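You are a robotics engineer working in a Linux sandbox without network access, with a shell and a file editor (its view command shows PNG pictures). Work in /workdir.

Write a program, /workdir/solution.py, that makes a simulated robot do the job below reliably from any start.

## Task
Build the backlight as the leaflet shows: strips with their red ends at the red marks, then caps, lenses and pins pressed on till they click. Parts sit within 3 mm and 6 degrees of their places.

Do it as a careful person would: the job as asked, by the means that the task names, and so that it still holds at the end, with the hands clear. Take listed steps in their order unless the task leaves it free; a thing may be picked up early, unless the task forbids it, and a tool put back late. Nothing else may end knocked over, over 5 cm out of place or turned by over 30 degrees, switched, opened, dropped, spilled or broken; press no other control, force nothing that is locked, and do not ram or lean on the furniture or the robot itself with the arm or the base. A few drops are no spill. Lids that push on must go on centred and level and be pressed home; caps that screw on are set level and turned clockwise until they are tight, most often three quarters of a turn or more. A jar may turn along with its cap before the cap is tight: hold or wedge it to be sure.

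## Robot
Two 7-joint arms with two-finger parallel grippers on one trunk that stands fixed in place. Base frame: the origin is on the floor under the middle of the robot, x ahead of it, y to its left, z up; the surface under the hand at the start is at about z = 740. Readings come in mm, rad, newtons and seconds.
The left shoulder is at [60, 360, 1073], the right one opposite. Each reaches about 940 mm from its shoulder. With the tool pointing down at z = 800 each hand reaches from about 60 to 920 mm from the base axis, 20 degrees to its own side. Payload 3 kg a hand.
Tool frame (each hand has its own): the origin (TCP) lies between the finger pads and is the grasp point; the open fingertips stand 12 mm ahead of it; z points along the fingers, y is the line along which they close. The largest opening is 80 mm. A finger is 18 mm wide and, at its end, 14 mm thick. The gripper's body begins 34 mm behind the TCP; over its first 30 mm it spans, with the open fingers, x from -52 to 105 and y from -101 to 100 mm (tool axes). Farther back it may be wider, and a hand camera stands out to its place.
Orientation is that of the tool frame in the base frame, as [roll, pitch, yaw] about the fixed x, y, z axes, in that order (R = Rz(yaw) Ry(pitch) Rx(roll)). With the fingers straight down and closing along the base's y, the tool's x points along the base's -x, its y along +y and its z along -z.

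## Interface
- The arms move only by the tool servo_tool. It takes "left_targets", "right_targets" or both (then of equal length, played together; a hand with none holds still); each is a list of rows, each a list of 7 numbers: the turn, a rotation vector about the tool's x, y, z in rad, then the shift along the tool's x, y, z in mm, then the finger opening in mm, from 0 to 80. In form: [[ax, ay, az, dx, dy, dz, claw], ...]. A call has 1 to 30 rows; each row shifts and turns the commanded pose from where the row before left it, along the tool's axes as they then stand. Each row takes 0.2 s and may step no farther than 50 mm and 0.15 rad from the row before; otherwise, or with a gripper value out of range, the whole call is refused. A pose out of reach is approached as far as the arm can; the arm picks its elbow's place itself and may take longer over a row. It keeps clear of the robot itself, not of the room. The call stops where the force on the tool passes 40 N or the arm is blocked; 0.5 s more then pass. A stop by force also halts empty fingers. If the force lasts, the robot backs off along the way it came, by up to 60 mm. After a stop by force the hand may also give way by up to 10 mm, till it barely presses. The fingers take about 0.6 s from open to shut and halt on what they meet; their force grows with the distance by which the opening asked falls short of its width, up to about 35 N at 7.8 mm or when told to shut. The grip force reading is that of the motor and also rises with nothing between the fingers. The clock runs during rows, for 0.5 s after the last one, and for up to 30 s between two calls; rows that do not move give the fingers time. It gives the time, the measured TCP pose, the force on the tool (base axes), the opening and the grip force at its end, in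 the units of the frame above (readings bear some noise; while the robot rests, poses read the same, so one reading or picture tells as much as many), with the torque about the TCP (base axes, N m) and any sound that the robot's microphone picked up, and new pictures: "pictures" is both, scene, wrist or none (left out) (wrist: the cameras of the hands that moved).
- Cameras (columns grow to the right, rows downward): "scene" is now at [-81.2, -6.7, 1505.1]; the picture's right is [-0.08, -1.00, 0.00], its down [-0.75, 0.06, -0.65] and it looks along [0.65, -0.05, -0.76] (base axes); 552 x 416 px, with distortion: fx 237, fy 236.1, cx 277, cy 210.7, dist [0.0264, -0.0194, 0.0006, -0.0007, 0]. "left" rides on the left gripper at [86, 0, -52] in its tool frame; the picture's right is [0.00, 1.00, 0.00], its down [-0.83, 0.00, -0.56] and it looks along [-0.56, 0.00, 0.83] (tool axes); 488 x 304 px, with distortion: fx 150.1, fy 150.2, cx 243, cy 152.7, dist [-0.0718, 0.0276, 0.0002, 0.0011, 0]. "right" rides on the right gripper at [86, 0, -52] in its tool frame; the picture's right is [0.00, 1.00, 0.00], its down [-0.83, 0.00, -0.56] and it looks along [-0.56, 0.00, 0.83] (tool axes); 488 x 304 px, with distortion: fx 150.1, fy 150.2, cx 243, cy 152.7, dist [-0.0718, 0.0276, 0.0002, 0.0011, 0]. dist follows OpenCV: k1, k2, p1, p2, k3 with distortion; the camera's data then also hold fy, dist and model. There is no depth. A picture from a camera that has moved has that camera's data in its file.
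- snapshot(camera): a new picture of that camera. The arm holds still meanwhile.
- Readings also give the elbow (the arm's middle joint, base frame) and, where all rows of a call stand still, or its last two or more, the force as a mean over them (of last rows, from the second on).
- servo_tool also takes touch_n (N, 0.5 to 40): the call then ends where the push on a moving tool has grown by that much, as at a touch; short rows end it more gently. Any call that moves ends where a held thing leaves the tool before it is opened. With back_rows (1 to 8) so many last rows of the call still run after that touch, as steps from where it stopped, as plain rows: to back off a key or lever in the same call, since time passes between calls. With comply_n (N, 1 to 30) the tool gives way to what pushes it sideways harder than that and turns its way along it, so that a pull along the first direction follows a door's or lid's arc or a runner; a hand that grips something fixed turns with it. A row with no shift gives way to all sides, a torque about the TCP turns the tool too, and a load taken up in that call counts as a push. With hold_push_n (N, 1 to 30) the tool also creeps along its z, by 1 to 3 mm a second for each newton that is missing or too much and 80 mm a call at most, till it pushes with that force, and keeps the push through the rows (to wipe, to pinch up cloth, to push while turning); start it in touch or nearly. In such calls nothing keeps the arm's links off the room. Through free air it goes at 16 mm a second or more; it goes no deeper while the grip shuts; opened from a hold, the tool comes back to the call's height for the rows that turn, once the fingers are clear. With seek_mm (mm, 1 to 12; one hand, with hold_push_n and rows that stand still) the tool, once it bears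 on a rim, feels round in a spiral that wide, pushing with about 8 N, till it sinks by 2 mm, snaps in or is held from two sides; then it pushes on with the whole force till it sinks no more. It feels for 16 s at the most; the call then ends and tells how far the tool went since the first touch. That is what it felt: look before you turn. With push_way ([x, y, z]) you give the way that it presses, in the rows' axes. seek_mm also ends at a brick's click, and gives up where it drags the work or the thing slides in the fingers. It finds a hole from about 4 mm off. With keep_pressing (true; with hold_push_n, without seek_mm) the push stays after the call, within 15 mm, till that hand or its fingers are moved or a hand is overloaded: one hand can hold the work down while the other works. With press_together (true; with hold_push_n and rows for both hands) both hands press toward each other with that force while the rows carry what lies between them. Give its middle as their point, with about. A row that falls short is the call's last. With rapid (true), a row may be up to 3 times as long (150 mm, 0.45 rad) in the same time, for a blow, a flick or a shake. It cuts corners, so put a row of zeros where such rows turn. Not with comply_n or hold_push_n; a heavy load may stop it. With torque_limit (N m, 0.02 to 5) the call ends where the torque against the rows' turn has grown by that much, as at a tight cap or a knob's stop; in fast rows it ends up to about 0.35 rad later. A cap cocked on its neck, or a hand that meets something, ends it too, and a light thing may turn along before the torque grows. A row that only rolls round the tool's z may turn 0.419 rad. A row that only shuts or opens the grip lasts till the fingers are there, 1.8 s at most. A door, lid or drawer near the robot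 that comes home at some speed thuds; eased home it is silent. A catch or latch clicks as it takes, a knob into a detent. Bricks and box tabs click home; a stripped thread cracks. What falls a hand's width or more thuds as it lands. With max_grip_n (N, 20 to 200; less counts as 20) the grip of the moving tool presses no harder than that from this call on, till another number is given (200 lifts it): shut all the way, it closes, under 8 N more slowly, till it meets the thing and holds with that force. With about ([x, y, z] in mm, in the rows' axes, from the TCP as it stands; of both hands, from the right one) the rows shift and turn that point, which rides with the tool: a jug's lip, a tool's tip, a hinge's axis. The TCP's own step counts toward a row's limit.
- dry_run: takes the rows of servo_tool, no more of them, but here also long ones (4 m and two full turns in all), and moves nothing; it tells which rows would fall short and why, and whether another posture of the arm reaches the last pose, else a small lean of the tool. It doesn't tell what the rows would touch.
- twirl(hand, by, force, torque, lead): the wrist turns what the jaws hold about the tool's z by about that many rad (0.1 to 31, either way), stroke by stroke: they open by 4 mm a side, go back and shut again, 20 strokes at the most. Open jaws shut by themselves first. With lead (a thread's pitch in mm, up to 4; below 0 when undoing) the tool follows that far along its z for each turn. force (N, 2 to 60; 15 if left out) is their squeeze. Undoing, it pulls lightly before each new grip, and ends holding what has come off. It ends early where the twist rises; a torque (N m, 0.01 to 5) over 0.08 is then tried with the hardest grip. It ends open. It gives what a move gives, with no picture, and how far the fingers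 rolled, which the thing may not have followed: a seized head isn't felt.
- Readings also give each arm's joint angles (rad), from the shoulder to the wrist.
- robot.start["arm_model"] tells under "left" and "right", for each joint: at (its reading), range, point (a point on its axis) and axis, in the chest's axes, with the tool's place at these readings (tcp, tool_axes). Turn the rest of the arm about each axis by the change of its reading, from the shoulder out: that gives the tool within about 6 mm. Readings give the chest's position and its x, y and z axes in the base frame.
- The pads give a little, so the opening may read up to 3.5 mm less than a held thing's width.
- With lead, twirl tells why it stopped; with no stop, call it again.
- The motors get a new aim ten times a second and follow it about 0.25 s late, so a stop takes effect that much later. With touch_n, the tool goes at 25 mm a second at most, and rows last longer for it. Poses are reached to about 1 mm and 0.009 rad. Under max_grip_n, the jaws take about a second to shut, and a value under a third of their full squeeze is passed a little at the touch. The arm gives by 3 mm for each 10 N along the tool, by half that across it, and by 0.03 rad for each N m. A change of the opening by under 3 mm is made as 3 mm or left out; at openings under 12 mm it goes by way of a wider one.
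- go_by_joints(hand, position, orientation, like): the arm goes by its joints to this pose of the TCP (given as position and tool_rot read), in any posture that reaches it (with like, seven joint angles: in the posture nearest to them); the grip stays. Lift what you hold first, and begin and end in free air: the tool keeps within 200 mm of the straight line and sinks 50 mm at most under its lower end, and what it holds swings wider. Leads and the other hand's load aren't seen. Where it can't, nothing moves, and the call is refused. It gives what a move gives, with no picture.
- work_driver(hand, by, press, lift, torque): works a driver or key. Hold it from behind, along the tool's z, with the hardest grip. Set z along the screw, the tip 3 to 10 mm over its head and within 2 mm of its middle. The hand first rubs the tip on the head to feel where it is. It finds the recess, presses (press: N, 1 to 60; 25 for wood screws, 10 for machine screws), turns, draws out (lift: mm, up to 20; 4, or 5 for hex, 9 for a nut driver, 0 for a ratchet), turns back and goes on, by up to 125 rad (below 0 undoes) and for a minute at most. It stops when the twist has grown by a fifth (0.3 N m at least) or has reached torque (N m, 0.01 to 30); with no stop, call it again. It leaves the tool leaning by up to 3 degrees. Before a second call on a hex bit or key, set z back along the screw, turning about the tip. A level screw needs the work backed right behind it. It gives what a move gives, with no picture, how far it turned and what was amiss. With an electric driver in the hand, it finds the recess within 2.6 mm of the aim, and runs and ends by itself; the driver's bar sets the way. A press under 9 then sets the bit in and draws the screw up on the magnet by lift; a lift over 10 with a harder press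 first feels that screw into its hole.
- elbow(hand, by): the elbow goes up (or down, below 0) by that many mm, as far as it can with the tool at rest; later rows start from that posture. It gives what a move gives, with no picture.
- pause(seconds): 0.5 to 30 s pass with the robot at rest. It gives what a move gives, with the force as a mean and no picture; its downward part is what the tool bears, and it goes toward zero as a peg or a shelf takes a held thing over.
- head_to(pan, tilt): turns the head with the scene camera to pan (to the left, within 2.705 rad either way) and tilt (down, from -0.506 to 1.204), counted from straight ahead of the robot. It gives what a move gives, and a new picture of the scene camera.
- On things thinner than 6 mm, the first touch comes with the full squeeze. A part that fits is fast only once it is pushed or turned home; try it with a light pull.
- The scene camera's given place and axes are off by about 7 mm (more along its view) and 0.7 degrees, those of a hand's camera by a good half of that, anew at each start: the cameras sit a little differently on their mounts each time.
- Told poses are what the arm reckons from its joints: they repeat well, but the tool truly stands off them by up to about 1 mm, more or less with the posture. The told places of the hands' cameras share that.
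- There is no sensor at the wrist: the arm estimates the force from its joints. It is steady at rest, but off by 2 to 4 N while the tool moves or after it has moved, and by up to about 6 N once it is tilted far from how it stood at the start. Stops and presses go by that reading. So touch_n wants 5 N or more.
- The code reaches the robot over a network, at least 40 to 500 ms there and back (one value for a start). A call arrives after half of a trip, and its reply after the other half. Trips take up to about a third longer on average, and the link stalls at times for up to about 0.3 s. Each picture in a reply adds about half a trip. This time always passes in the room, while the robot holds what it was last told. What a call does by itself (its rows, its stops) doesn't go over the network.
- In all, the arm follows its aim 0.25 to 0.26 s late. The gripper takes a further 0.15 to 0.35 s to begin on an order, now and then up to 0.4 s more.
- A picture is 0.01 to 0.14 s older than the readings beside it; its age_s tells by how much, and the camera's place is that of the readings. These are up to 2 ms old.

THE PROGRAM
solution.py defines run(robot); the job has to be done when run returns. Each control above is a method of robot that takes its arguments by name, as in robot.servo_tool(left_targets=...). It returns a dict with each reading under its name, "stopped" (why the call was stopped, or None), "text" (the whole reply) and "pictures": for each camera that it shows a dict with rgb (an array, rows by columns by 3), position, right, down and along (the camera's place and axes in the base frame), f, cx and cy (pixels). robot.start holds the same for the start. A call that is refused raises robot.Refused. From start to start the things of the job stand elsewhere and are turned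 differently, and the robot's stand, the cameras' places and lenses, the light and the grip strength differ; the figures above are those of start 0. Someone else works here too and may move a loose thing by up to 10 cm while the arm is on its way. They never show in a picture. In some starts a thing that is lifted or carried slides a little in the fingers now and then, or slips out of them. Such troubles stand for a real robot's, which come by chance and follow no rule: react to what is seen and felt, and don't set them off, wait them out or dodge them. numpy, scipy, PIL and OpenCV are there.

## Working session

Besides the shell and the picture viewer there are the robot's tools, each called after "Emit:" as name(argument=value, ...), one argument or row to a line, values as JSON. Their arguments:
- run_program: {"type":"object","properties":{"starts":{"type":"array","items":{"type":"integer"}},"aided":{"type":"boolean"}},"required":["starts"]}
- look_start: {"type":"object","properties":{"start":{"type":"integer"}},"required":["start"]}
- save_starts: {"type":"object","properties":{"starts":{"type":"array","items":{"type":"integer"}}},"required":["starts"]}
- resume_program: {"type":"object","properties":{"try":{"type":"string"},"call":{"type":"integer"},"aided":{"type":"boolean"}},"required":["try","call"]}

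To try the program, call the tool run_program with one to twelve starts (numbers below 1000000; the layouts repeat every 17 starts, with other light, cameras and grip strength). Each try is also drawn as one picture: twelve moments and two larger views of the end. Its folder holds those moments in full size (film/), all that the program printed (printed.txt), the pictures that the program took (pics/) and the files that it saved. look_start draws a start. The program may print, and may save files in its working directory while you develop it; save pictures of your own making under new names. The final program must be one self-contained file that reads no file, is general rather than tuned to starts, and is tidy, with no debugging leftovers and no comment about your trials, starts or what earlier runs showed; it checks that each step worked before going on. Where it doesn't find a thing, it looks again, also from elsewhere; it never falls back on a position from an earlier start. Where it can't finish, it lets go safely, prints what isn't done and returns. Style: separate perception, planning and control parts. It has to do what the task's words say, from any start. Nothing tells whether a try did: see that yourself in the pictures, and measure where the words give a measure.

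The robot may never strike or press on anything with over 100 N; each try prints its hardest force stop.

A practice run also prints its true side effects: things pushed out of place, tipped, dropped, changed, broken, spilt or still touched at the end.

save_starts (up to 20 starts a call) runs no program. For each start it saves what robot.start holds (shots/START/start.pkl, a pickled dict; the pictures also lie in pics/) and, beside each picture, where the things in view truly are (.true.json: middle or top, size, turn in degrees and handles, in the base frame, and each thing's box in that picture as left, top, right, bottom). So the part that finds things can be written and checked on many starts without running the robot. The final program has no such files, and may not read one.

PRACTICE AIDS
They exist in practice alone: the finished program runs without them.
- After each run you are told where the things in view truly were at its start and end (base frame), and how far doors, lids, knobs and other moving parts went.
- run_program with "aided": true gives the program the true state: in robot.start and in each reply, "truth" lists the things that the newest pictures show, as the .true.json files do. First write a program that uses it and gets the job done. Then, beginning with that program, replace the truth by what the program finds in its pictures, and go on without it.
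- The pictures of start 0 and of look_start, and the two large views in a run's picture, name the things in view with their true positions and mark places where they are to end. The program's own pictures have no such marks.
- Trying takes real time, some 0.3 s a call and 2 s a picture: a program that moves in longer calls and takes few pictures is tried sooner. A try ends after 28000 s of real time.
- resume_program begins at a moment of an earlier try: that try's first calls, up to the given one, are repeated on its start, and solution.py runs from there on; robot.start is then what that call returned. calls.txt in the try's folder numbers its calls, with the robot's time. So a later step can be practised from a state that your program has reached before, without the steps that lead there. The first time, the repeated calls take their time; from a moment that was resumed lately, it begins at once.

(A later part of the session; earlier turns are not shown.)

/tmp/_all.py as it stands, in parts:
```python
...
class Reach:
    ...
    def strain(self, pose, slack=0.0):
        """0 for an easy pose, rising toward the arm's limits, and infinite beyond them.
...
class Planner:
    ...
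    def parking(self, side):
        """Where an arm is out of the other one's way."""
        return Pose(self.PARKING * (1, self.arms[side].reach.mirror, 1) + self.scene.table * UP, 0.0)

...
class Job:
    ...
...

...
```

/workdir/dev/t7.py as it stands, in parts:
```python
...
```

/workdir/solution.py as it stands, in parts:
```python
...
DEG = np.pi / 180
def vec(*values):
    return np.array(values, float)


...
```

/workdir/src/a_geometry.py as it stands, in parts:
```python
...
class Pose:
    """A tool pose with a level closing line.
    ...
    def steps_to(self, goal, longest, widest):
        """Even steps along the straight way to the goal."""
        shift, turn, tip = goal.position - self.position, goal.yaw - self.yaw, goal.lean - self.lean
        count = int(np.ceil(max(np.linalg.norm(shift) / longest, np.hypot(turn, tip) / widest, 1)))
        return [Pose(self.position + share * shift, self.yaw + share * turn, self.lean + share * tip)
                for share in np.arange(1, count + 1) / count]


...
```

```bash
        The way is corrected by what the tool now stands off its aim, and ends
        in a straight descent.  Returns how far above the goal the tool ends.
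        """
        stands = Pose.near(self.tool, self.pose.yaw)
        aim = Pose(goal.position + self.pose.position - stands.position,
                   goal.yaw + self.pose.yaw - stands.yaw, goal.lean + self.pose.lean - stands.lean)
        above = aim.raised(0.7 * max(0.0, self.pose.position[2] - aim.position[2]))
        stopped = self.move(above, aim.raised(-beyond), pace=4, rest=1, touch_n=6)
        # The force reading drifts while the tool moves, so an early stop is tried once more.
        if stopped and self.height_over(goal) > 3:
            self.move(self.pose.raised(-self.height_over(goal) - beyond), pace=3, rest=1, touch_n=6)
        return self.height_over(goal)

    def height_over(self, pose):
        return self.tool.origin[2] - pose.position[2]

    def grip(self, part, hold, transfer):
        """Shuts the fingers on a thing that lies at hold in the tool's frame."""
        self.move(claw=0, rest=2)
        self.load = Load(part, Frame(hold.origin * (1, 0, 1), hold.axes), transfer)
        if not self.holding:
            self.release(transfer.opening)
            raise Setback("the fingers did not find what was seen")

    def release(self, opening):
        self.load = None
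        self.move(claw=opening, rest=1)
        self.rise(30)

    def bear_down(self, force):
        """From a touch, presses with about that force, or eases off to it; returns whether something clicked."""
        self.move(self.pose.raised((self.push - force) * self.GIVE_PER_NEWTON), pace=3, rest=1)
        return self.clicked

    def feel_in(self):
        """Feels round for the hole or the stud under the load; returns whether something clicked."""
        self.move(rest=5, hold_push_n=12, seek_mm=4)
        return self.clicked
E
cat > src/e_job.py <<'E'


# =============================================================================
# The job
# =============================================================================

class Job:
    """Works through the leaflet's steps; after a setback it takes stock and goes on."""

    STAGES = (None, CAP, LENS, PIN)
    PATIENCE = 7
    HOVER = 22.0
    CLOSE_LOOK = 125.0

    def __init__(self, robot):
        self.scene = Scene()
        self.arms = {side: Arm(robot, side) for side in ("left", "right")}
        self.surveys = 0
        self.attempts = []

    def build(self):
        if self.persevere(self.get_ready, lambda: all(arm.optics.calibrated for arm in self.arms.values())):
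            all(self.finish_stage(kind) for kind in self.STAGES)

    def persevere(self, step, done, limit=PATIENCE):
        """Repeats a step until done() holds, taking stock after each setback; returns whether it came to hold."""
        setbacks, upset = 0, False
        for _ in range(3 * limit):
            if done() or setbacks > limit:
                break
            try:
                if upset:
                    self.take_stock()
                upset = False
                step()
            except Setback as setback:
                print(f"Trying again: {setback}.")
                setbacks, upset = setbacks + 1, True
                self.get_clear()
        return done()

    def finish_stage(self, kind):
        for _ in range(3):
            while self.scene.open_seats(kind):
                count = len(self.scene.open_seats(kind))
                if not self.persevere(lambda: self.advance(kind), lambda: len(self.scene.open_seats(kind)) < count):
                    return False
            if kind is None or self.confirm(kind):
                return True
        return False

    def advance(self, kind):
        """One pick, unless a hand is loaded already, and one put."""
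        if not any(arm.load for arm in self.arms.values()):
            self.fetch_part(kind) if kind else self.fetch_strip()
        for arm in self.arms.values():
            if arm.load and not arm.load.transfer.seating:
                self.set_down(arm)
            elif arm.load:
                self.seat_part(arm) if kind else self.lay_strip(arm)

    # Getting about

    def plan(self, without=None):
        return Planner(self.scene, self.arms, without)

    def way(self, arm, goal):
        """A route to the goal, with the other arm out of the way."""
        for other in self.arms.values():
            if other is not arm:
                self.park(other)
        return self.route(arm, goal)

    def route(self, arm, goal):
        load = arm.load_points
        if arm.load and not arm.load.part:
            load = np.vstack([load, load + 15 * UP])
        route = goal and self.plan().route(arm.side, goal, load)
        if not route:
            raise Setback(f"the {arm.side} arm finds no way")
        return route

    def park(self, arm):
        parking = self.plan().parking(arm.side)
        if np.linalg.norm(arm.pose.position - parking.position) > 20:
            arm.travel(self.route(arm, parking))

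    def look_at(self, arm, point, distance=CLOSE_LOOK, slant=0.0, yaws=Planner.YAWS):
        _, pose = self.plan().look(arm.side, point, distance, slant, yaws)
        return arm.look(self.way(arm, pose))

    def nearest_arm(self, point):
        plan = self.plan()
        return min(self.arms.values(), key=lambda arm: plan.look(arm.side, point, self.CLOSE_LOOK)[0]
                   + apart(point, arm.reach.shoulder) / 100)

    def get_clear(self):
        """Lifts the hands out of the work and finds out whether they still hold their loads."""
        for arm in self.arms.values():
            if arm.pose.position[2] < self.scene.table + 120:
                arm.rise(45)
                arm.move(arm.reach.inward(arm.pose, 640), rest=1)
            if arm.load and not arm.holding:
                arm.load = None
            if not arm.load:
                arm.move(claw=30)

    def wind_up(self):
        """Lets go of what is still held, clears the hands and tells what isn't done."""
        for step in (self.let_go, self.park):
            for arm in self.arms.values():
                try:
                    step(arm)
                except Setback as setback:
                    print(f"While clearing up: {setback}.")
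                    self.get_clear()
        undone = [str(seat) for seat in self.scene.seats if not seat.filled]
        print("Not done: " + ", ".join(undone) if undone else "The backlight is built.")

    def let_go(self, arm):
        """Puts a load back where it came from."""
        if arm.load:
            transfer = arm.load.transfer
            arm.travel(self.way(arm, transfer.pick.raised(self.HOVER)))
            arm.lower(transfer.pick, beyond=1)
            arm.release(transfer.opening)

    # Taking stock

    def overlook(self, arm):
        return [arm.look(self.way(arm, pose), claw=None if arm.load else 30)
                for pose in self.plan().stations(arm.side, self.surveys)]

    def take_stock(self):
        """Surveys the whole table, each time from other places; returns each arm's views."""
        views = {}
        for side, arm in self.arms.items():
            views[side] = self.overlook(arm)
            if not arm.optics.calibrated:
                balance_colours(views[side], self.scene.table)
        self.surveys += 1
        self.scene.survey(views["left"] + views["right"])
        if "chassis" not in self.scene.furniture:
            raise Setback("the chassis is not in sight")
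        return views

    def get_ready(self):
        """Finds everything, feels for the table's height and calibrates the hand cameras on the chassis."""
        views = self.take_stock()
        self.feel_table(self.arms["right"])
        for side in ("right", "left"):
            arm = self.arms[side]
            views[side] += [arm.look(self.way(arm, pose), claw=50) for pose in self.plan().calibration_looks(side)]
            chassis = calibrate(views[side], Frame.level((*self.scene.chassis.origin[:2], self.scene.table),
                                                         self.scene.chassis.yaw))
            if chassis is None:
                raise Setback(f"the {side} camera's views of the chassis don't agree")
        self.scene.survey(views["left"] + views["right"])

    def feel_table(self, arm):
        touch = self.plan().probe(arm.side)
        arm.travel(self.way(arm, touch and touch.raised(25)), claw=13)
        height = arm.lower(touch, beyond=15)
        arm.rise(30)
        if abs(height) > 14:
            raise Setback("the table is not where it was expected")
        self.scene.table += height

    def track_chassis(self, view):
        chassis = self.scene.track_chassis(view)
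        if chassis is None:
            raise Setback("the chassis is not where it was")
        return chassis

    def confirm(self, kind):
        """Looks over the seats of one kind; those seen to be empty count as open again."""
        seats = [seat for seat in self.scene.seats if seat.kind is kind]
        unseen = list(seats)

        def look():
            point = self.scene.chassis(unseen[0].point * (0.8, 0.5, 1))
            view = self.look_at(self.nearest_arm(point), point, 200)
            self.track_chassis(view)
            for seat in [seat for seat in unseen if apart(self.scene.chassis(seat.point), view.camera.origin) < 170]:
                filled = self.scene.shows_filled(view, seat)
                if filled is not None:
                    seat.filled = bool(filled)
                    unseen.remove(seat)

        self.persevere(look, lambda: not unseen, 2)
        return all(seat.filled for seat in seats)

    def tried(self, point):
        return sum(apart(point, other) < 15 for other in self.attempts)

    # Strips

    def fetch_strip(self):
        if not self.scene.strips:
            raise Setback("no loose strip is in sight")
        strip = min(self.scene.strips, key=lambda strip: 1000 * self.tried(strip.origin)
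                    + apart(strip.origin, self.scene.chassis.origin))
        self.attempts.append(strip.origin)
        transfer = self.plan(strip).strip_transfer(strip)
        if transfer is None:
            raise Setback("a strip can't be taken")
        arm = self.arms[transfer.side]
        seen = fit_strip([arm.look(self.way(arm, transfer.pick.raised(30)), claw=transfer.opening)], strip,
                         (3, 3, 1, 0.005, 0.01, 0.02))
        if seen is None:
            raise Setback("a strip is not where it was")
        transfer.pick = Pose.near(seen @ strip.inverse() @ transfer.pick.frame, transfer.pick.yaw)
        if arm.lower(transfer.pick) > 2:
            raise Setback("the fingers met something on their way to a strip")
        arm.grip(None, arm.tool.inverse() @ seen, transfer)
        self.scene.forget(strip)

    def lay_strip(self, arm):
        _, choice = self.plan().rib(arm.side, arm.load.hold)
        if choice is None:
            self.let_go(arm)
            raise Setback("no rib can be reached with the strip")
        seat, put = choice
        for height in (50, 20):
            view = arm.look(self.way(arm, put.raised(height)) if height > 30 else [put.raised(height)])
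            hold = strip_in_hand(view, arm.load.hold)
            if hold is None:
                self.let_go(arm)
                raise Setback("the strip has shifted in the hand")
            arm.load.hold = hold
            put = self.plan().laying(arm.side, hold, self.track_chassis(view) @ Frame(seat.point))
        if arm.lower(put, beyond=1.5) > 2.5:
            raise Setback("the strip did not go over its studs")
        arm.release(27)
        self.check_strip(arm, seat)

    def check_strip(self, arm, seat):
        view = self.look_at(arm, self.scene.chassis(seat.point), 170)
        place = self.scene.chassis @ Frame(seat.point)
        strip = fit_strip([view], place, (2, 2, 3, 0.02, 0.03, 0.01))
        ends = [(x, 0, 0) for x in STRIP_HOLES]
        if strip is None or abs(strip(ends) - place(ends)).max() > 3:
            raise Setback("the strip does not lie flat on its rib")
        seat.filled = True
        self.track_chassis(view)

    # Caps, lenses and pins

    def choose_part(self, kind):
        """The most promising part; from afar a lens and a pin may be taken for each other."""
        def doubt(part):
            return self.tried(part.centre) + 1.5 * (part.kind is not kind) + 0.5 * (not part.upright)

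        parts = [part for part in self.scene.parts if part.kind is kind
                 or CAP not in (kind, part.kind) and not self.tried(part.centre)]
        if not parts:
            raise Setback(f"no loose {kind.name} is in sight")
        return min(parts, key=lambda part: (doubt(part), apart(part.centre, self.scene.chassis.origin)))

    def examine(self, views, part):
        """Replaces a part in the scene by what these close views show."""
        self.scene.forget(part)
        sightings = identify(views, part, 6)
        if min(sighting.quality for sighting in sightings) < 0.35:
            raise Setback(f"a {part.kind.name} is not where it was")
        part = self.scene.settle(sightings, self.scene.ground())
        self.scene.parts.append(part)
        return part

    def inspect(self, arm, part):
        """Looks closely at a part and its neighbours; returns the part and the views."""
        views = [self.look_at(arm, part.centre)]
        self.scene.review(views[0], part.centre, 50)
        near = [other for other in self.scene.parts
                if (other.kind is CAP) == (part.kind is CAP) and apart(other.centre, part.centre) < 30]
        if not near:
            raise Setback(f"a {part.kind.name} is not where it was")
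        part = min(near, key=lambda other: apart(other.centre, part.centre))
        if not part.upright and not part.inverted:
            yaws = part.yaw + (np.pi / 2 if part.kind is PIN else 0) + vec(0, -20, 20, 180, 160, 200) * DEG
            _, pose = self.plan().look(arm.side, part.centre, 110, 30 * DEG, yaws)
            if pose:
                views.append(arm.look(self.way(arm, pose)))
                part = self.examine(views, part)
        return part, views

    def fetch_part(self, kind):
        part = self.choose_part(kind)
        self.attempts.append(part.centre)
        part, views = self.inspect(self.nearest_arm(part.centre), part)
        for _ in range(3):
            if part.kind is not kind:
                return
            transfer = self.plan(part).part_transfer(part)
            if transfer is None:
                raise Setback(f"a {kind.name} can't be taken")
            arm, planned = self.arms[transfer.side], part
            if views[0].optics is not arm.optics:
                views = [self.look_at(arm, part.centre)]
            hover = arm.look(self.way(arm, transfer.pick.raised(self.HOVER)), claw=transfer.opening)
            part = self.examine(views + [hover], part)
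            if (part.kind is kind and np.linalg.norm(part.centre - planned.centre) < 2
                    and part.frame.axis @ planned.frame.axis > np.cos(8 * DEG)):
                break
            views.append(hover)
        else:
            raise Setback(f"the views of a {kind.name} don't agree")
        transfer.pick = transfer.pick.moved(part.centre - planned.centre)
        if arm.lower(transfer.pick) > 2:
            raise Setback(f"the fingers met something on their way to a {kind.name}")
        arm.grip(part, arm.tool.inverse() @ part.frame, transfer)
        transfer.grip = arm.load.hold.origin
        self.scene.forget(part)

    def seat_part(self, arm):
        part, transfer = arm.load.part, arm.load.transfer
        _, choice = self.plan().seat(arm.side, part.kind, transfer.grip, transfer.put_lean)
        if choice is None:
            transfer.seating = False
            raise Setback(f"no seat can be reached with the {part.kind.name}")
        seat, put = choice
        chassis = self.track_chassis(arm.look(self.way(arm, put.raised(self.HOVER))))
        put = Pose.placing(transfer.grip, chassis(seat.point), put.yaw, put.lean)
        transfer.seating = False
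        if not self.press_home(arm, put):
            raise Setback(f"the {part.kind.name} did not click")
        seat.filled = True
        arm.release(arm.load.width + 8)

    @staticmethod
    def press_home(arm, put):
        """Sets the load on its seat and, if it is in, presses ever harder; returns whether it clicked."""
        arm.lower(put, beyond=1)
        clicked = arm.bear_down(11)
        if not clicked and arm.height_over(put) > 2.6:
            clicked = arm.feel_in()
        if arm.height_over(put) < 5:
            clicked = clicked or any(arm.bear_down(force) for force in (22, 29, 35))
        return arm.bear_down(3) or clicked

    def set_down(self, arm):
        """Puts a part down in its new attitude, on a place that a look has shown to be free."""
        part, transfer = arm.load.part, arm.load.transfer
        _, choice = self.plan().place(transfer, part)
        if choice is None:
            self.let_go(arm)
            raise Setback(f"there is no place for the {part.kind.name}")
        place, put = choice
        view = self.look_at(arm, place)
        self.scene.review(view, place, 50)
        in_holder = place[2] > self.scene.table + 1
        seen = find_hole(view, place) if in_holder else place
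        if seen is None or not (in_holder or is_table(view.colours(place + ring(15, 0))).mean() > 0.7):
            raise Setback(f"the place for the {part.kind.name} is not free")
        put = put.moved(seen - place)
        arm.travel(self.way(arm, put.raised(self.HOVER)))
        arm.lower(put, beyond=0.5)
        frame = arm.tool @ arm.load.hold
        arm.release(arm.load.width + 12)
        part = Part(part.kind, frame.origin, bearing(frame.axis), np.arccos(np.clip(frame.axis[2], -1, 1)))
        self.scene.parts.append(replace(part, centre=seen + part.clearance * UP))


def run(robot):
    job = Job(robot)
    try:
        job.build()
    finally:
        job.wind_up()
E
python3 - <<'E'
def sub(p,a,b):
    p='/workdir/src/'+p; s=open(p).read(); assert s.count(a)==1,(p,a,s.count(a)); open(p,'w').write(s.replace(a,b))
sub('b1_view.py','''    doubt: float = 5.0
''','''    calibrated: bool = False

    @property
    def doubt(self):
        """How far off the gripper may seem to be."""
        return 1.0 if self.calibrated else 5.0
''')
sub('b2_chassis.py','optics.mount, optics.doubt = Frame.nudge(fine.values[4:]), 1.0','optics.mount, optics.calibrated = Frame.nudge(fine.values[4:]), True')
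E
cat > dev/t7.py <<'E'
# offline planner test on true layouts
import sys; sys.path.insert(0,'/workdir/dev')
from lay import *
KIND={'cap':CAP,'lens':LENS,'pin':PIN}
class FakeRobot:
    def __init__(s,n): s.start=pickle.load(open(f'/workdir/shots/{n}/start.pkl','rb'))
def scene_of(s):
    sc=Scene(); T=things_of(s)
    for t in T:
        n=t['name']; c=vec(*t['centre']); y=t['yaw']*DEG; k=n.split()[-1]
        if k=='chassis': sc.furniture['chassis']=Frame.level((*c[:2],740),y)
        elif k=='holder': sc.furniture['holder']=Frame.level((*c[:2],740),y+np.pi/2)
        elif k=='board': sc.furniture['board']=Frame.level((*c[:2],740),y+np.pi/2)
        elif k=='rest': sc.furniture['rack']=Frame.level((*c[:2],740),y+np.pi/2)
        elif k=='leaflet': sc.furniture['leaflet']=Frame.level((*c[:2],740),y+np.pi/2)@Frame((-96.5,0,0))
        elif k=='strip': sc.strips.append(Frame.level((*c[:2],760),y))
        else:
            tilt=t['tilt']*DEG; p=Part(KIND[k],c,y,0. if tilt<.1 else np.pi if tilt>3 else tilt)
            if k=='pin' and p.upright: p.centre[2]=756
            elif p.upright or p.inverted or abs(t['tilt']-90)<7: p.centre[2]=(752 if c[2]>753 else 740)+p.clearance
            sc.parts.append(p)
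    sc.furniture.setdefault('holder',Frame.level((678,300,740),0))
    sc.bare_table=grid(np.arange(360,960,40),np.arange(-680,681,40),740).reshape(-1,3)
    return sc
def fmt(p): return f'{p.position.round()} y{p.yaw/DEG:.0f} l{p.lean/DEG:.0f}'
if __name__=='__main__':
  for s in map(int,sys.argv[1:]) if sys.argv[1:] else range(17):
    job=Job(FakeRobot(s)); sc=job.scene=scene_of(s); T0=time.time(); print('==',s)
    def go(arm,pose,what):
        if pose is None: print('   NO POSE',what); return
        for o in job.arms.values():
            if o is not arm:
                r=job.plan().route(o.side,job.plan().parking(o.side),o.load_points)
                if r is None: print('   NO ROUTE to park',fmt(o.pose))
                o.pose=job.plan().parking(o.side)
        arm.reading={**arm.reading,arm.side+'_opening':30}
        if job.plan().route(arm.side,pose,arm.load_points) is None: print('   NO ROUTE',what,arm.side,fmt(arm.pose),'->',fmt(pose))
        arm.pose=pose
    for h,a in job.arms.items():
        for turn in range(5):
            S=job.plan().stations(h,turn)
            if len(S)<4: print('   stations',h,turn,len(S))
            for p in S: go(a,p,'station')
        C=job.plan().calibration_looks(h)
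        if len(C)<5: print('   cal',h,len(C))
        for p in C: go(a,p,'cal')
    go(job.arms['right'],job.plan().probe('right'),'probe')
    while sc.strips:
        st=min(sc.strips,key=lambda st:apart(st.origin,sc.chassis.origin)); tr=job.plan(st).strip_transfer(st)
        if not tr: print('   NO STRIP PLAN'); break
        a=job.arms[tr.side]; go(a,tr.pick.raised(30),'strip'); sc.forget(st); a.load=Load(None,tr.pick.frame.inverse()@st,tr)
        c,(seat,put)=job.plan().rib(a.side,a.load.hold); go(a,put.raised(50),'rib'); a.load=None; seat.filled=True
        if c>2 or abs(tr.grip[0])>1 or tr.side=='left' or abs(tr.pick.lean)>.01: print('   strip',tr.side,fmt(tr.pick),tr.grip,fmt(put),round(c,1))
    for kind in (CAP,LENS,PIN):
        n=0
        while sc.loose(kind) and sc.open_seats(kind) and n<25:
            n+=1; t0=time.time()
            p=job.choose_part(kind); job.attempts.append(p.centre)
            if p.kind is not kind: continue
            a=job.nearest_arm(p.centre); go(a,job.plan().look(a.side,p.centre,125)[1],'look')
            tr=job.plan(p).part_transfer(p)
            if not tr: print('   NO PLAN',kind.name,p.centre,round(p.tilt/DEG),round(time.time()-t0,1)); job.attempts.append(p.centre); 
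            if not tr:
                if job.tried(p.centre)>3: sc.forget(p)
                continue
            b=job.arms[tr.side]; go(b,tr.pick.raised(22),'pick'); cr=crowding(job.plan(p).relief,tr.pick,tr.opening); sc.forget(p); b.load=Load(p,tr.pick.frame.inverse()@p.frame,tr)
            if tr.seating:
                c,(seat,put)=job.plan().seat(b.side,kind,tr.grip,tr.put_lean); seat.filled=True
            else:
                c,(place,put)=job.plan().place(tr,p); f=put.frame@b.load.hold
                q=Part(kind,f.origin,bearing(f.axis),round(np.arccos(f.axis[2].clip(-1,1))/(np.pi/2))*np.pi/2); q.centre=place+q.clearance*UP; sc.parts.append(q)
                go(b,job.plan().look(b.side,place,125)[1],'place look')
            go(b,put.raised(22),'put'); b.load=None
            if not tr.seating or c>2.5 or abs(tr.pick.lean)>.01 or cr>1 or a is not b or time.time()-t0>4: print('  ',kind.name,p.centre.round(),f't{p.tilt/DEG:.0f}',a.side[0]+tr.side[0],f'y{tr.pick.yaw/DEG:.0f} l{tr.pick.lean/DEG:.0f}',tr.grip,'op',tr.opening,'cr',cr,'->','seat' if tr.seating else f'put t{tr.put_tilt/DEG:.0f}',fmt(put),round(c,1),f'{time.time()-t0:.1f}s',flush=True)
    print('   open',len([x for x in sc.seats if not x.filled]),round(time.time()-T0),flush=True)
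E
timeout 560 python3 dev/t7.py 0 1 3
```

```text
== 0
   cap [ 496. -370.  746.] t0 rr y165 l10 [ 0.  0. 10.] op 24.0 cr 0.0 -> seat [434. -11. 768.] y180 l10 0.1 1.2s
   cap [ 614. -530.  746.] t0 rr y90 l10 [ 0.  0. 10.] op 24.0 cr 0.0 -> seat [452. -68. 768.] y195 l10 0.4 1.7s
   cap [ 805. -533.  746.] t0 rr y60 l10 [ 0.  0. 10.] op 24.0 cr 0.0 -> seat [ 469. -125.  768.] y210 l10 0.5 1.2s
   lens [535. 255. 744.] t0 lr y0 l0 [0.  0.  9.5] op 30.0 cr 0.0 -> seat [657. -68. 767.] y0 l0 0.0 0.9s
   pin [470. 288. 746.] t90 ll y25 l-50 [-3.  0. 11.] op 25.0 cr 0.0 -> put t0 [609. 254. 767.] y-90 l40 2.6 1.0s
   open 0 22
== 1
   strip right [ 673. -272.  768.] y-0 l-10 [-1.3   0.    7.39] [501. -53. 760.] y11 l-10 0.0
   strip right [ 673. -322.  768.] y0 l-10 [-1.3   0.    7.39] [ 512. -112.  760.] y11 l-10 0.0
   cap [ 499. -395.  746.] t0 rr y15 l-10 [ 0.  0. 10.] op 24.0 cr 0.0 -> seat [635. -27. 768.] y15 l-10 0.0 1.2s
   cap [ 551. -495.  746.] t0 rr y135 l10 [ 0.  0. 10.] op 24.0 cr 0.0 -> seat [375. -17. 768.] y180 l10 0.7 2.3s
   cap [ 593. -547.  746.] t0 rr y90 l10 [ 0.  0. 10.] op 24.0 cr 0.0 -> seat [387. -75. 768.] y195 l10 1.1 1.8s
   cap [ 739. -506.  746.] t0 rr y105 l10 [ 0.  0. 10.] op 24.0 cr 0.0 -> seat [ 398. -134.  768.] y195 l10 1.4 1.6s
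   NO ROUTE to park [ 398. -134.  790.] y195 l10
   lens [892. 254. 744.] t0 ll y-30 l20 [ 5.   0.  10.5] op 30.0 cr 0.0 -> seat [ 433. -128.  769.] y-135 l20 0.4 1.3s
   NO PLAN lens [696.   130.   749.32] 95 0.5
   NO PLAN lens [696.   130.   749.32] 95 0.5
   pin [522. 281. 746.] t90 ll y-145 l10 [ 0.  0. 10.] op 25.0 cr 0.0 -> put t90 [640. 402. 756.] y-105 l10 1.5 2.1s
   pin [640. 400. 746.] t90 ll y-105 l-50 [-3.  0. 11.] op 25.0 cr 0.0 -> put t0 [658. 283. 767.] y-105 l40 2.3 1.1s
   open 1 26
== 3
   cap [ 866. -263.  746.] t0 rr y-0 l10 [ 0.  0. 10.] op 24.0 cr 0.0 -> seat [600. 205. 768.] y75 l10 0.3 1.3s
   cap [ 907. -355.  746.] t0 rr y-0 l20 [ 1.5  0.  10.5] op 24.0 cr 0.0 -> seat [556. -48. 769.] y210 l20 0.7 1.2s
   cap [ 523. -375.  746.] t180 rr y90 l35 [ 0.   0.  13.5] op 24.0 cr 0.0 -> put t-95 [ 523. -470.  755.] y75 l-50 0.9 1.0s
   cap [ 520. -480.  746.] t90 rr y75 l35 [ 1.5  0.  11. ] op 24.0 cr 0.0 -> put t-5 [ 442. -231.  755.] y75 l-50 3.4 4.8s
   cap [ 440. -240.  746.] t0 rl y-0 l0 [0.  0.  9.5] op 24.0 cr 0.0 -> seat [661. 210. 768.] y75 l0 0.3 0.7s
   lens [672. 276. 744.] t180 ll y-90 l0 [-3.   0.   9.5] op 30.0 cr 2.5 -> put t180 [760. 483. 754.] y-90 l0 1.9 2.5s
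   lens [691. 461. 744.] t180 ll y-90 l35 [ 3.   0.  12.5] op 30.0 cr 0.0 -> put t-95 [680. 548. 755.] y-90 l-50 0.8 1.2s
   lens [760. 480. 744.] t180 ll y-90 l35 [ 3.   0.  12.5] op 30.0 cr 0.0 -> put t-95 [763. 549. 755.] y-75 l-50 0.8 1.3s
   lens [680. 560. 749.] t90 ll y-90 l35 [0.  0.  9.5] op 30.0 cr 0.0 -> put t-5 [680. 553. 755.] y-90 l-50 1.2 1.5s
   lens [760. 560. 749.] t90 ll y-75 l35 [0.  0.  9.5] op 30.0 cr 0.0 -> put t-5 [760. 553. 755.] y-90 l-50 1.2 1.4s
   pin [460. 218. 746.] t90 lr y11 l0 [0.  0.  8.5] op 25.0 cr 0.0 -> put t90 [440. 200. 755.] y135 l0 0.4 0.9s
   pin [440. 200. 746.] t90 lr y-45 l0 [0.  0.  8.5] op 25.0 cr 0.0 -> put t-90 [440. 200. 755.] y-45 l0 0.0 0.9s
   pin [458. 338. 746.] t90 ll y-25 l-10 [ 0.  0. 10.] op 25.0 cr 0.0 -> put t-90 [520. 318. 756.] y-90 l-10 1.8 2.2s
   pin [520. 320. 746.] t90 ll y90 l-50 [-3.   0.  11.5] op 25.0 cr 0.0 -> put t0 [616. 402. 767.] y-135 l40 1.3 1.2s
   pin [440. 200. 746.] t90 lr y-45 l0 [0.  0.  8.5] op 25.0 cr 0.0 -> put t-90 [440. 200. 755.] y-45 l0 0.0 0.8s
   pin [440. 200. 746.] t90 lr y-45 l0 [0.  0.  8.5] op 25.0 cr 0.0 -> put t-90 [440. 200. 755.] y-45 l0 0.0 0.9s
   pin [440. 200. 746.] t90 lr y-45 l0 [0.  0.  8.5] op 25.0 cr 0.0 -> put t-90 [440. 200. 755.] y-45 l0 0.0 0.9s
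   pin [440. 200. 746.] t90 lr y-45 l0 [0.  0.  8.5] op 25.0 cr 0.0 -> put t-90 [440. 200. 755.] y-45 l0 0.0 0.9s
   pin [440. 200. 746.] t90 lr y-45 l0 [0.  0.  8.5] op 25.0 cr 0.0 -> put t-90 [440. 200. 755.] y-45 l0 0.0 0.9s
   pin [440. 200. 746.] t90 lr y-45 l0 [0.  0.  8.5] op 25.0 cr 0.0 -> put t-90 [440. 200. 755.] y-45 l0 0.0 0.9s
   pin [440. 200. 746.] t90 lr y-45 l0 [0.  0.  8.5] op 25.0 cr 0.0 -> put t-90 [440. 200. 755.] y-45 l0 0.0 0.9s
   pin [440. 200. 746.] t90 lr y-45 l0 [0.  0.  8.5] op 25.0 cr 0.0 -> put t-90 [440. 200. 755.] y-45 l0 0.0 0.9s
   pin [440. 200. 746.] t90 lr y-45 l0 [0.  0.  8.5] op 25.0 cr 0.0 -> put t-90 [440. 200. 755.] y-45 l0 0.0 0.8s
   pin [440. 200. 746.] t90 lr y-45 l0 [0.  0.  8.5] op 25.0 cr 0.0 -> put t-90 [440. 200. 755.] y-45 l0 0.0 0.8s
   pin [440. 200. 746.] t90 lr y-45 l0 [0.  0.  8.5] op 25.0 cr 0.0 -> put t-90 [440. 200. 755.] y-45 l0 0.0 0.8s
   pin [440. 200. 746.] t90 lr y-45 l0 [0.  0.  8.5] op 25.0 cr 0.0 -> put t-90 [440. 200. 755.] y-45 l0 0.0 0.9s
   pin [440. 200. 746.] t90 lr y-45 l0 [0.  0.  8.5] op 25.0 cr 0.0 -> put t-90 [440. 200. 755.] y-45 l0 0.0 0.9s
   pin [440. 200. 746.] t90 lr y-45 l0 [0.  0.  8.5] op 25.0 cr 0.0 -> put t-90 [440. 200. 755.] y-45 l0 0.0 0.8s
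   pin [440. 200. 746.] t90 lr y-45 l0 [0.  0.  8.5] op 25.0 cr 0.0 -> put t-90 [440. 200. 755.] y-45 l0 0.0 0.8s
   pin [440. 200. 746.] t90 lr y-45 l0 [0.  0.  8.5] op 25.0 cr 0.0 -> put t-90 [440. 200. 755.] y-45 l0 0.0 0.9s
   pin [440. 200. 746.] t90 lr y-45 l0 [0.  0.  8.5] op 25.0 cr 0.0 -> put t-90 [440. 200. 755.] y-45 l0 0.0 0.9s
   pin [440. 200. 746.] t90 lr y-45 l0 [0.  0.  8.5] op 25.0 cr 0.0 -> put t-90 [440. 200. 755.] y-45 l0 0.0 0.9s
   pin [440. 200. 746.] t90 lr y-45 l0 [0.  0.  8.5] op 25.0 cr 0.0 -> put t-90 [440. 200. 755.] y-45 l0 0.0 0.8s
   pin [440. 200. 746.] t90 lr y-45 l0 [0.  0.  8.5] op 25.0 cr 0.0 -> put t-90 [440. 200. 755.] y-45 l0 0.0 0.9s
   open 1 59
```

```bash
cd /workdir && cat > /tmp/q.py <<'E'
import sys; sys.path.insert(0,'/workdir/dev')
from t7 import *
job=Job(FakeRobot(1)); sc=job.scene=scene_of(1); a=job.arms['right']; pl=job.plan()
p=Pose(vec(398,-134,790),195*DEG,10*DEG)
for q in p.steps_to(pl.parking('right'),30,.2): print(fmt(q),a.reach.strain(q,1))
for x in (330,380,430,480,530,600):
    print(x,[round(a.reach.strain(Pose(vec(x,-80,767),y*DEG,l*DEG)),1) for y in (0,90,180) for l in (-10,0,10)])
E
python3 /tmp/q.py
```

```text
[ 397. -155.  799.] y184 l9 0.47691552889806094
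[ 396. -177.  809.] y173 l9 0.5582992118069917
[ 395. -198.  818.] y163 l8 0.6250442324699095
[ 394. -220.  828.] y152 l8 0.6733599702660871
[ 393. -241.  837.] y141 l7 0.6993242373881269
[ 392. -263.  847.] y130 l7 0.6989388088398178
[ 391. -284.  856.] y119 l6 0.6685479807817515
[ 390. -306.  866.] y108 l6 inf
[ 389. -327.  875.] y98 l5 inf
[ 388. -348.  884.] y87 l4 inf
[ 387. -370.  894.] y76 l4 inf
[ 386. -391.  903.] y65 l3 inf
[ 385. -413.  913.] y54 l3 inf
[ 384. -434.  922.] y43 l2 inf
[ 383. -456.  932.] y32 l2 inf
[ 382. -477.  941.] y22 l1 0.0
[ 381. -499.  951.] y11 l1 0.0
[ 380. -520.  960.] y0 l0 0.0
330 [np.float64(1.1), inf, inf, np.float64(1.1), inf, inf, inf, inf, np.float64(1.1)]
380 [np.float64(0.7), inf, inf, np.float64(0.8), inf, inf, inf, inf, np.float64(0.7)]
430 [np.float64(0.3), np.float64(1.6), inf, np.float64(0.5), np.float64(1.6), inf, inf, np.float64(1.6), np.float64(0.3)]
480 [0.0, np.float64(1.2), inf, np.float64(0.2), np.float64(1.2), np.float64(1.6), inf, np.float64(1.2), 0.0]
530 [0.0, np.float64(0.8), inf, 0.0, np.float64(0.8), np.float64(1.2), inf, np.float64(0.8), 0.0]
600 [0.0, np.float64(0.1), np.float64(1.4), 0.0, np.float64(0.1), np.float64(0.6), np.float64(1.4), np.float64(0.1), 0.0]
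```

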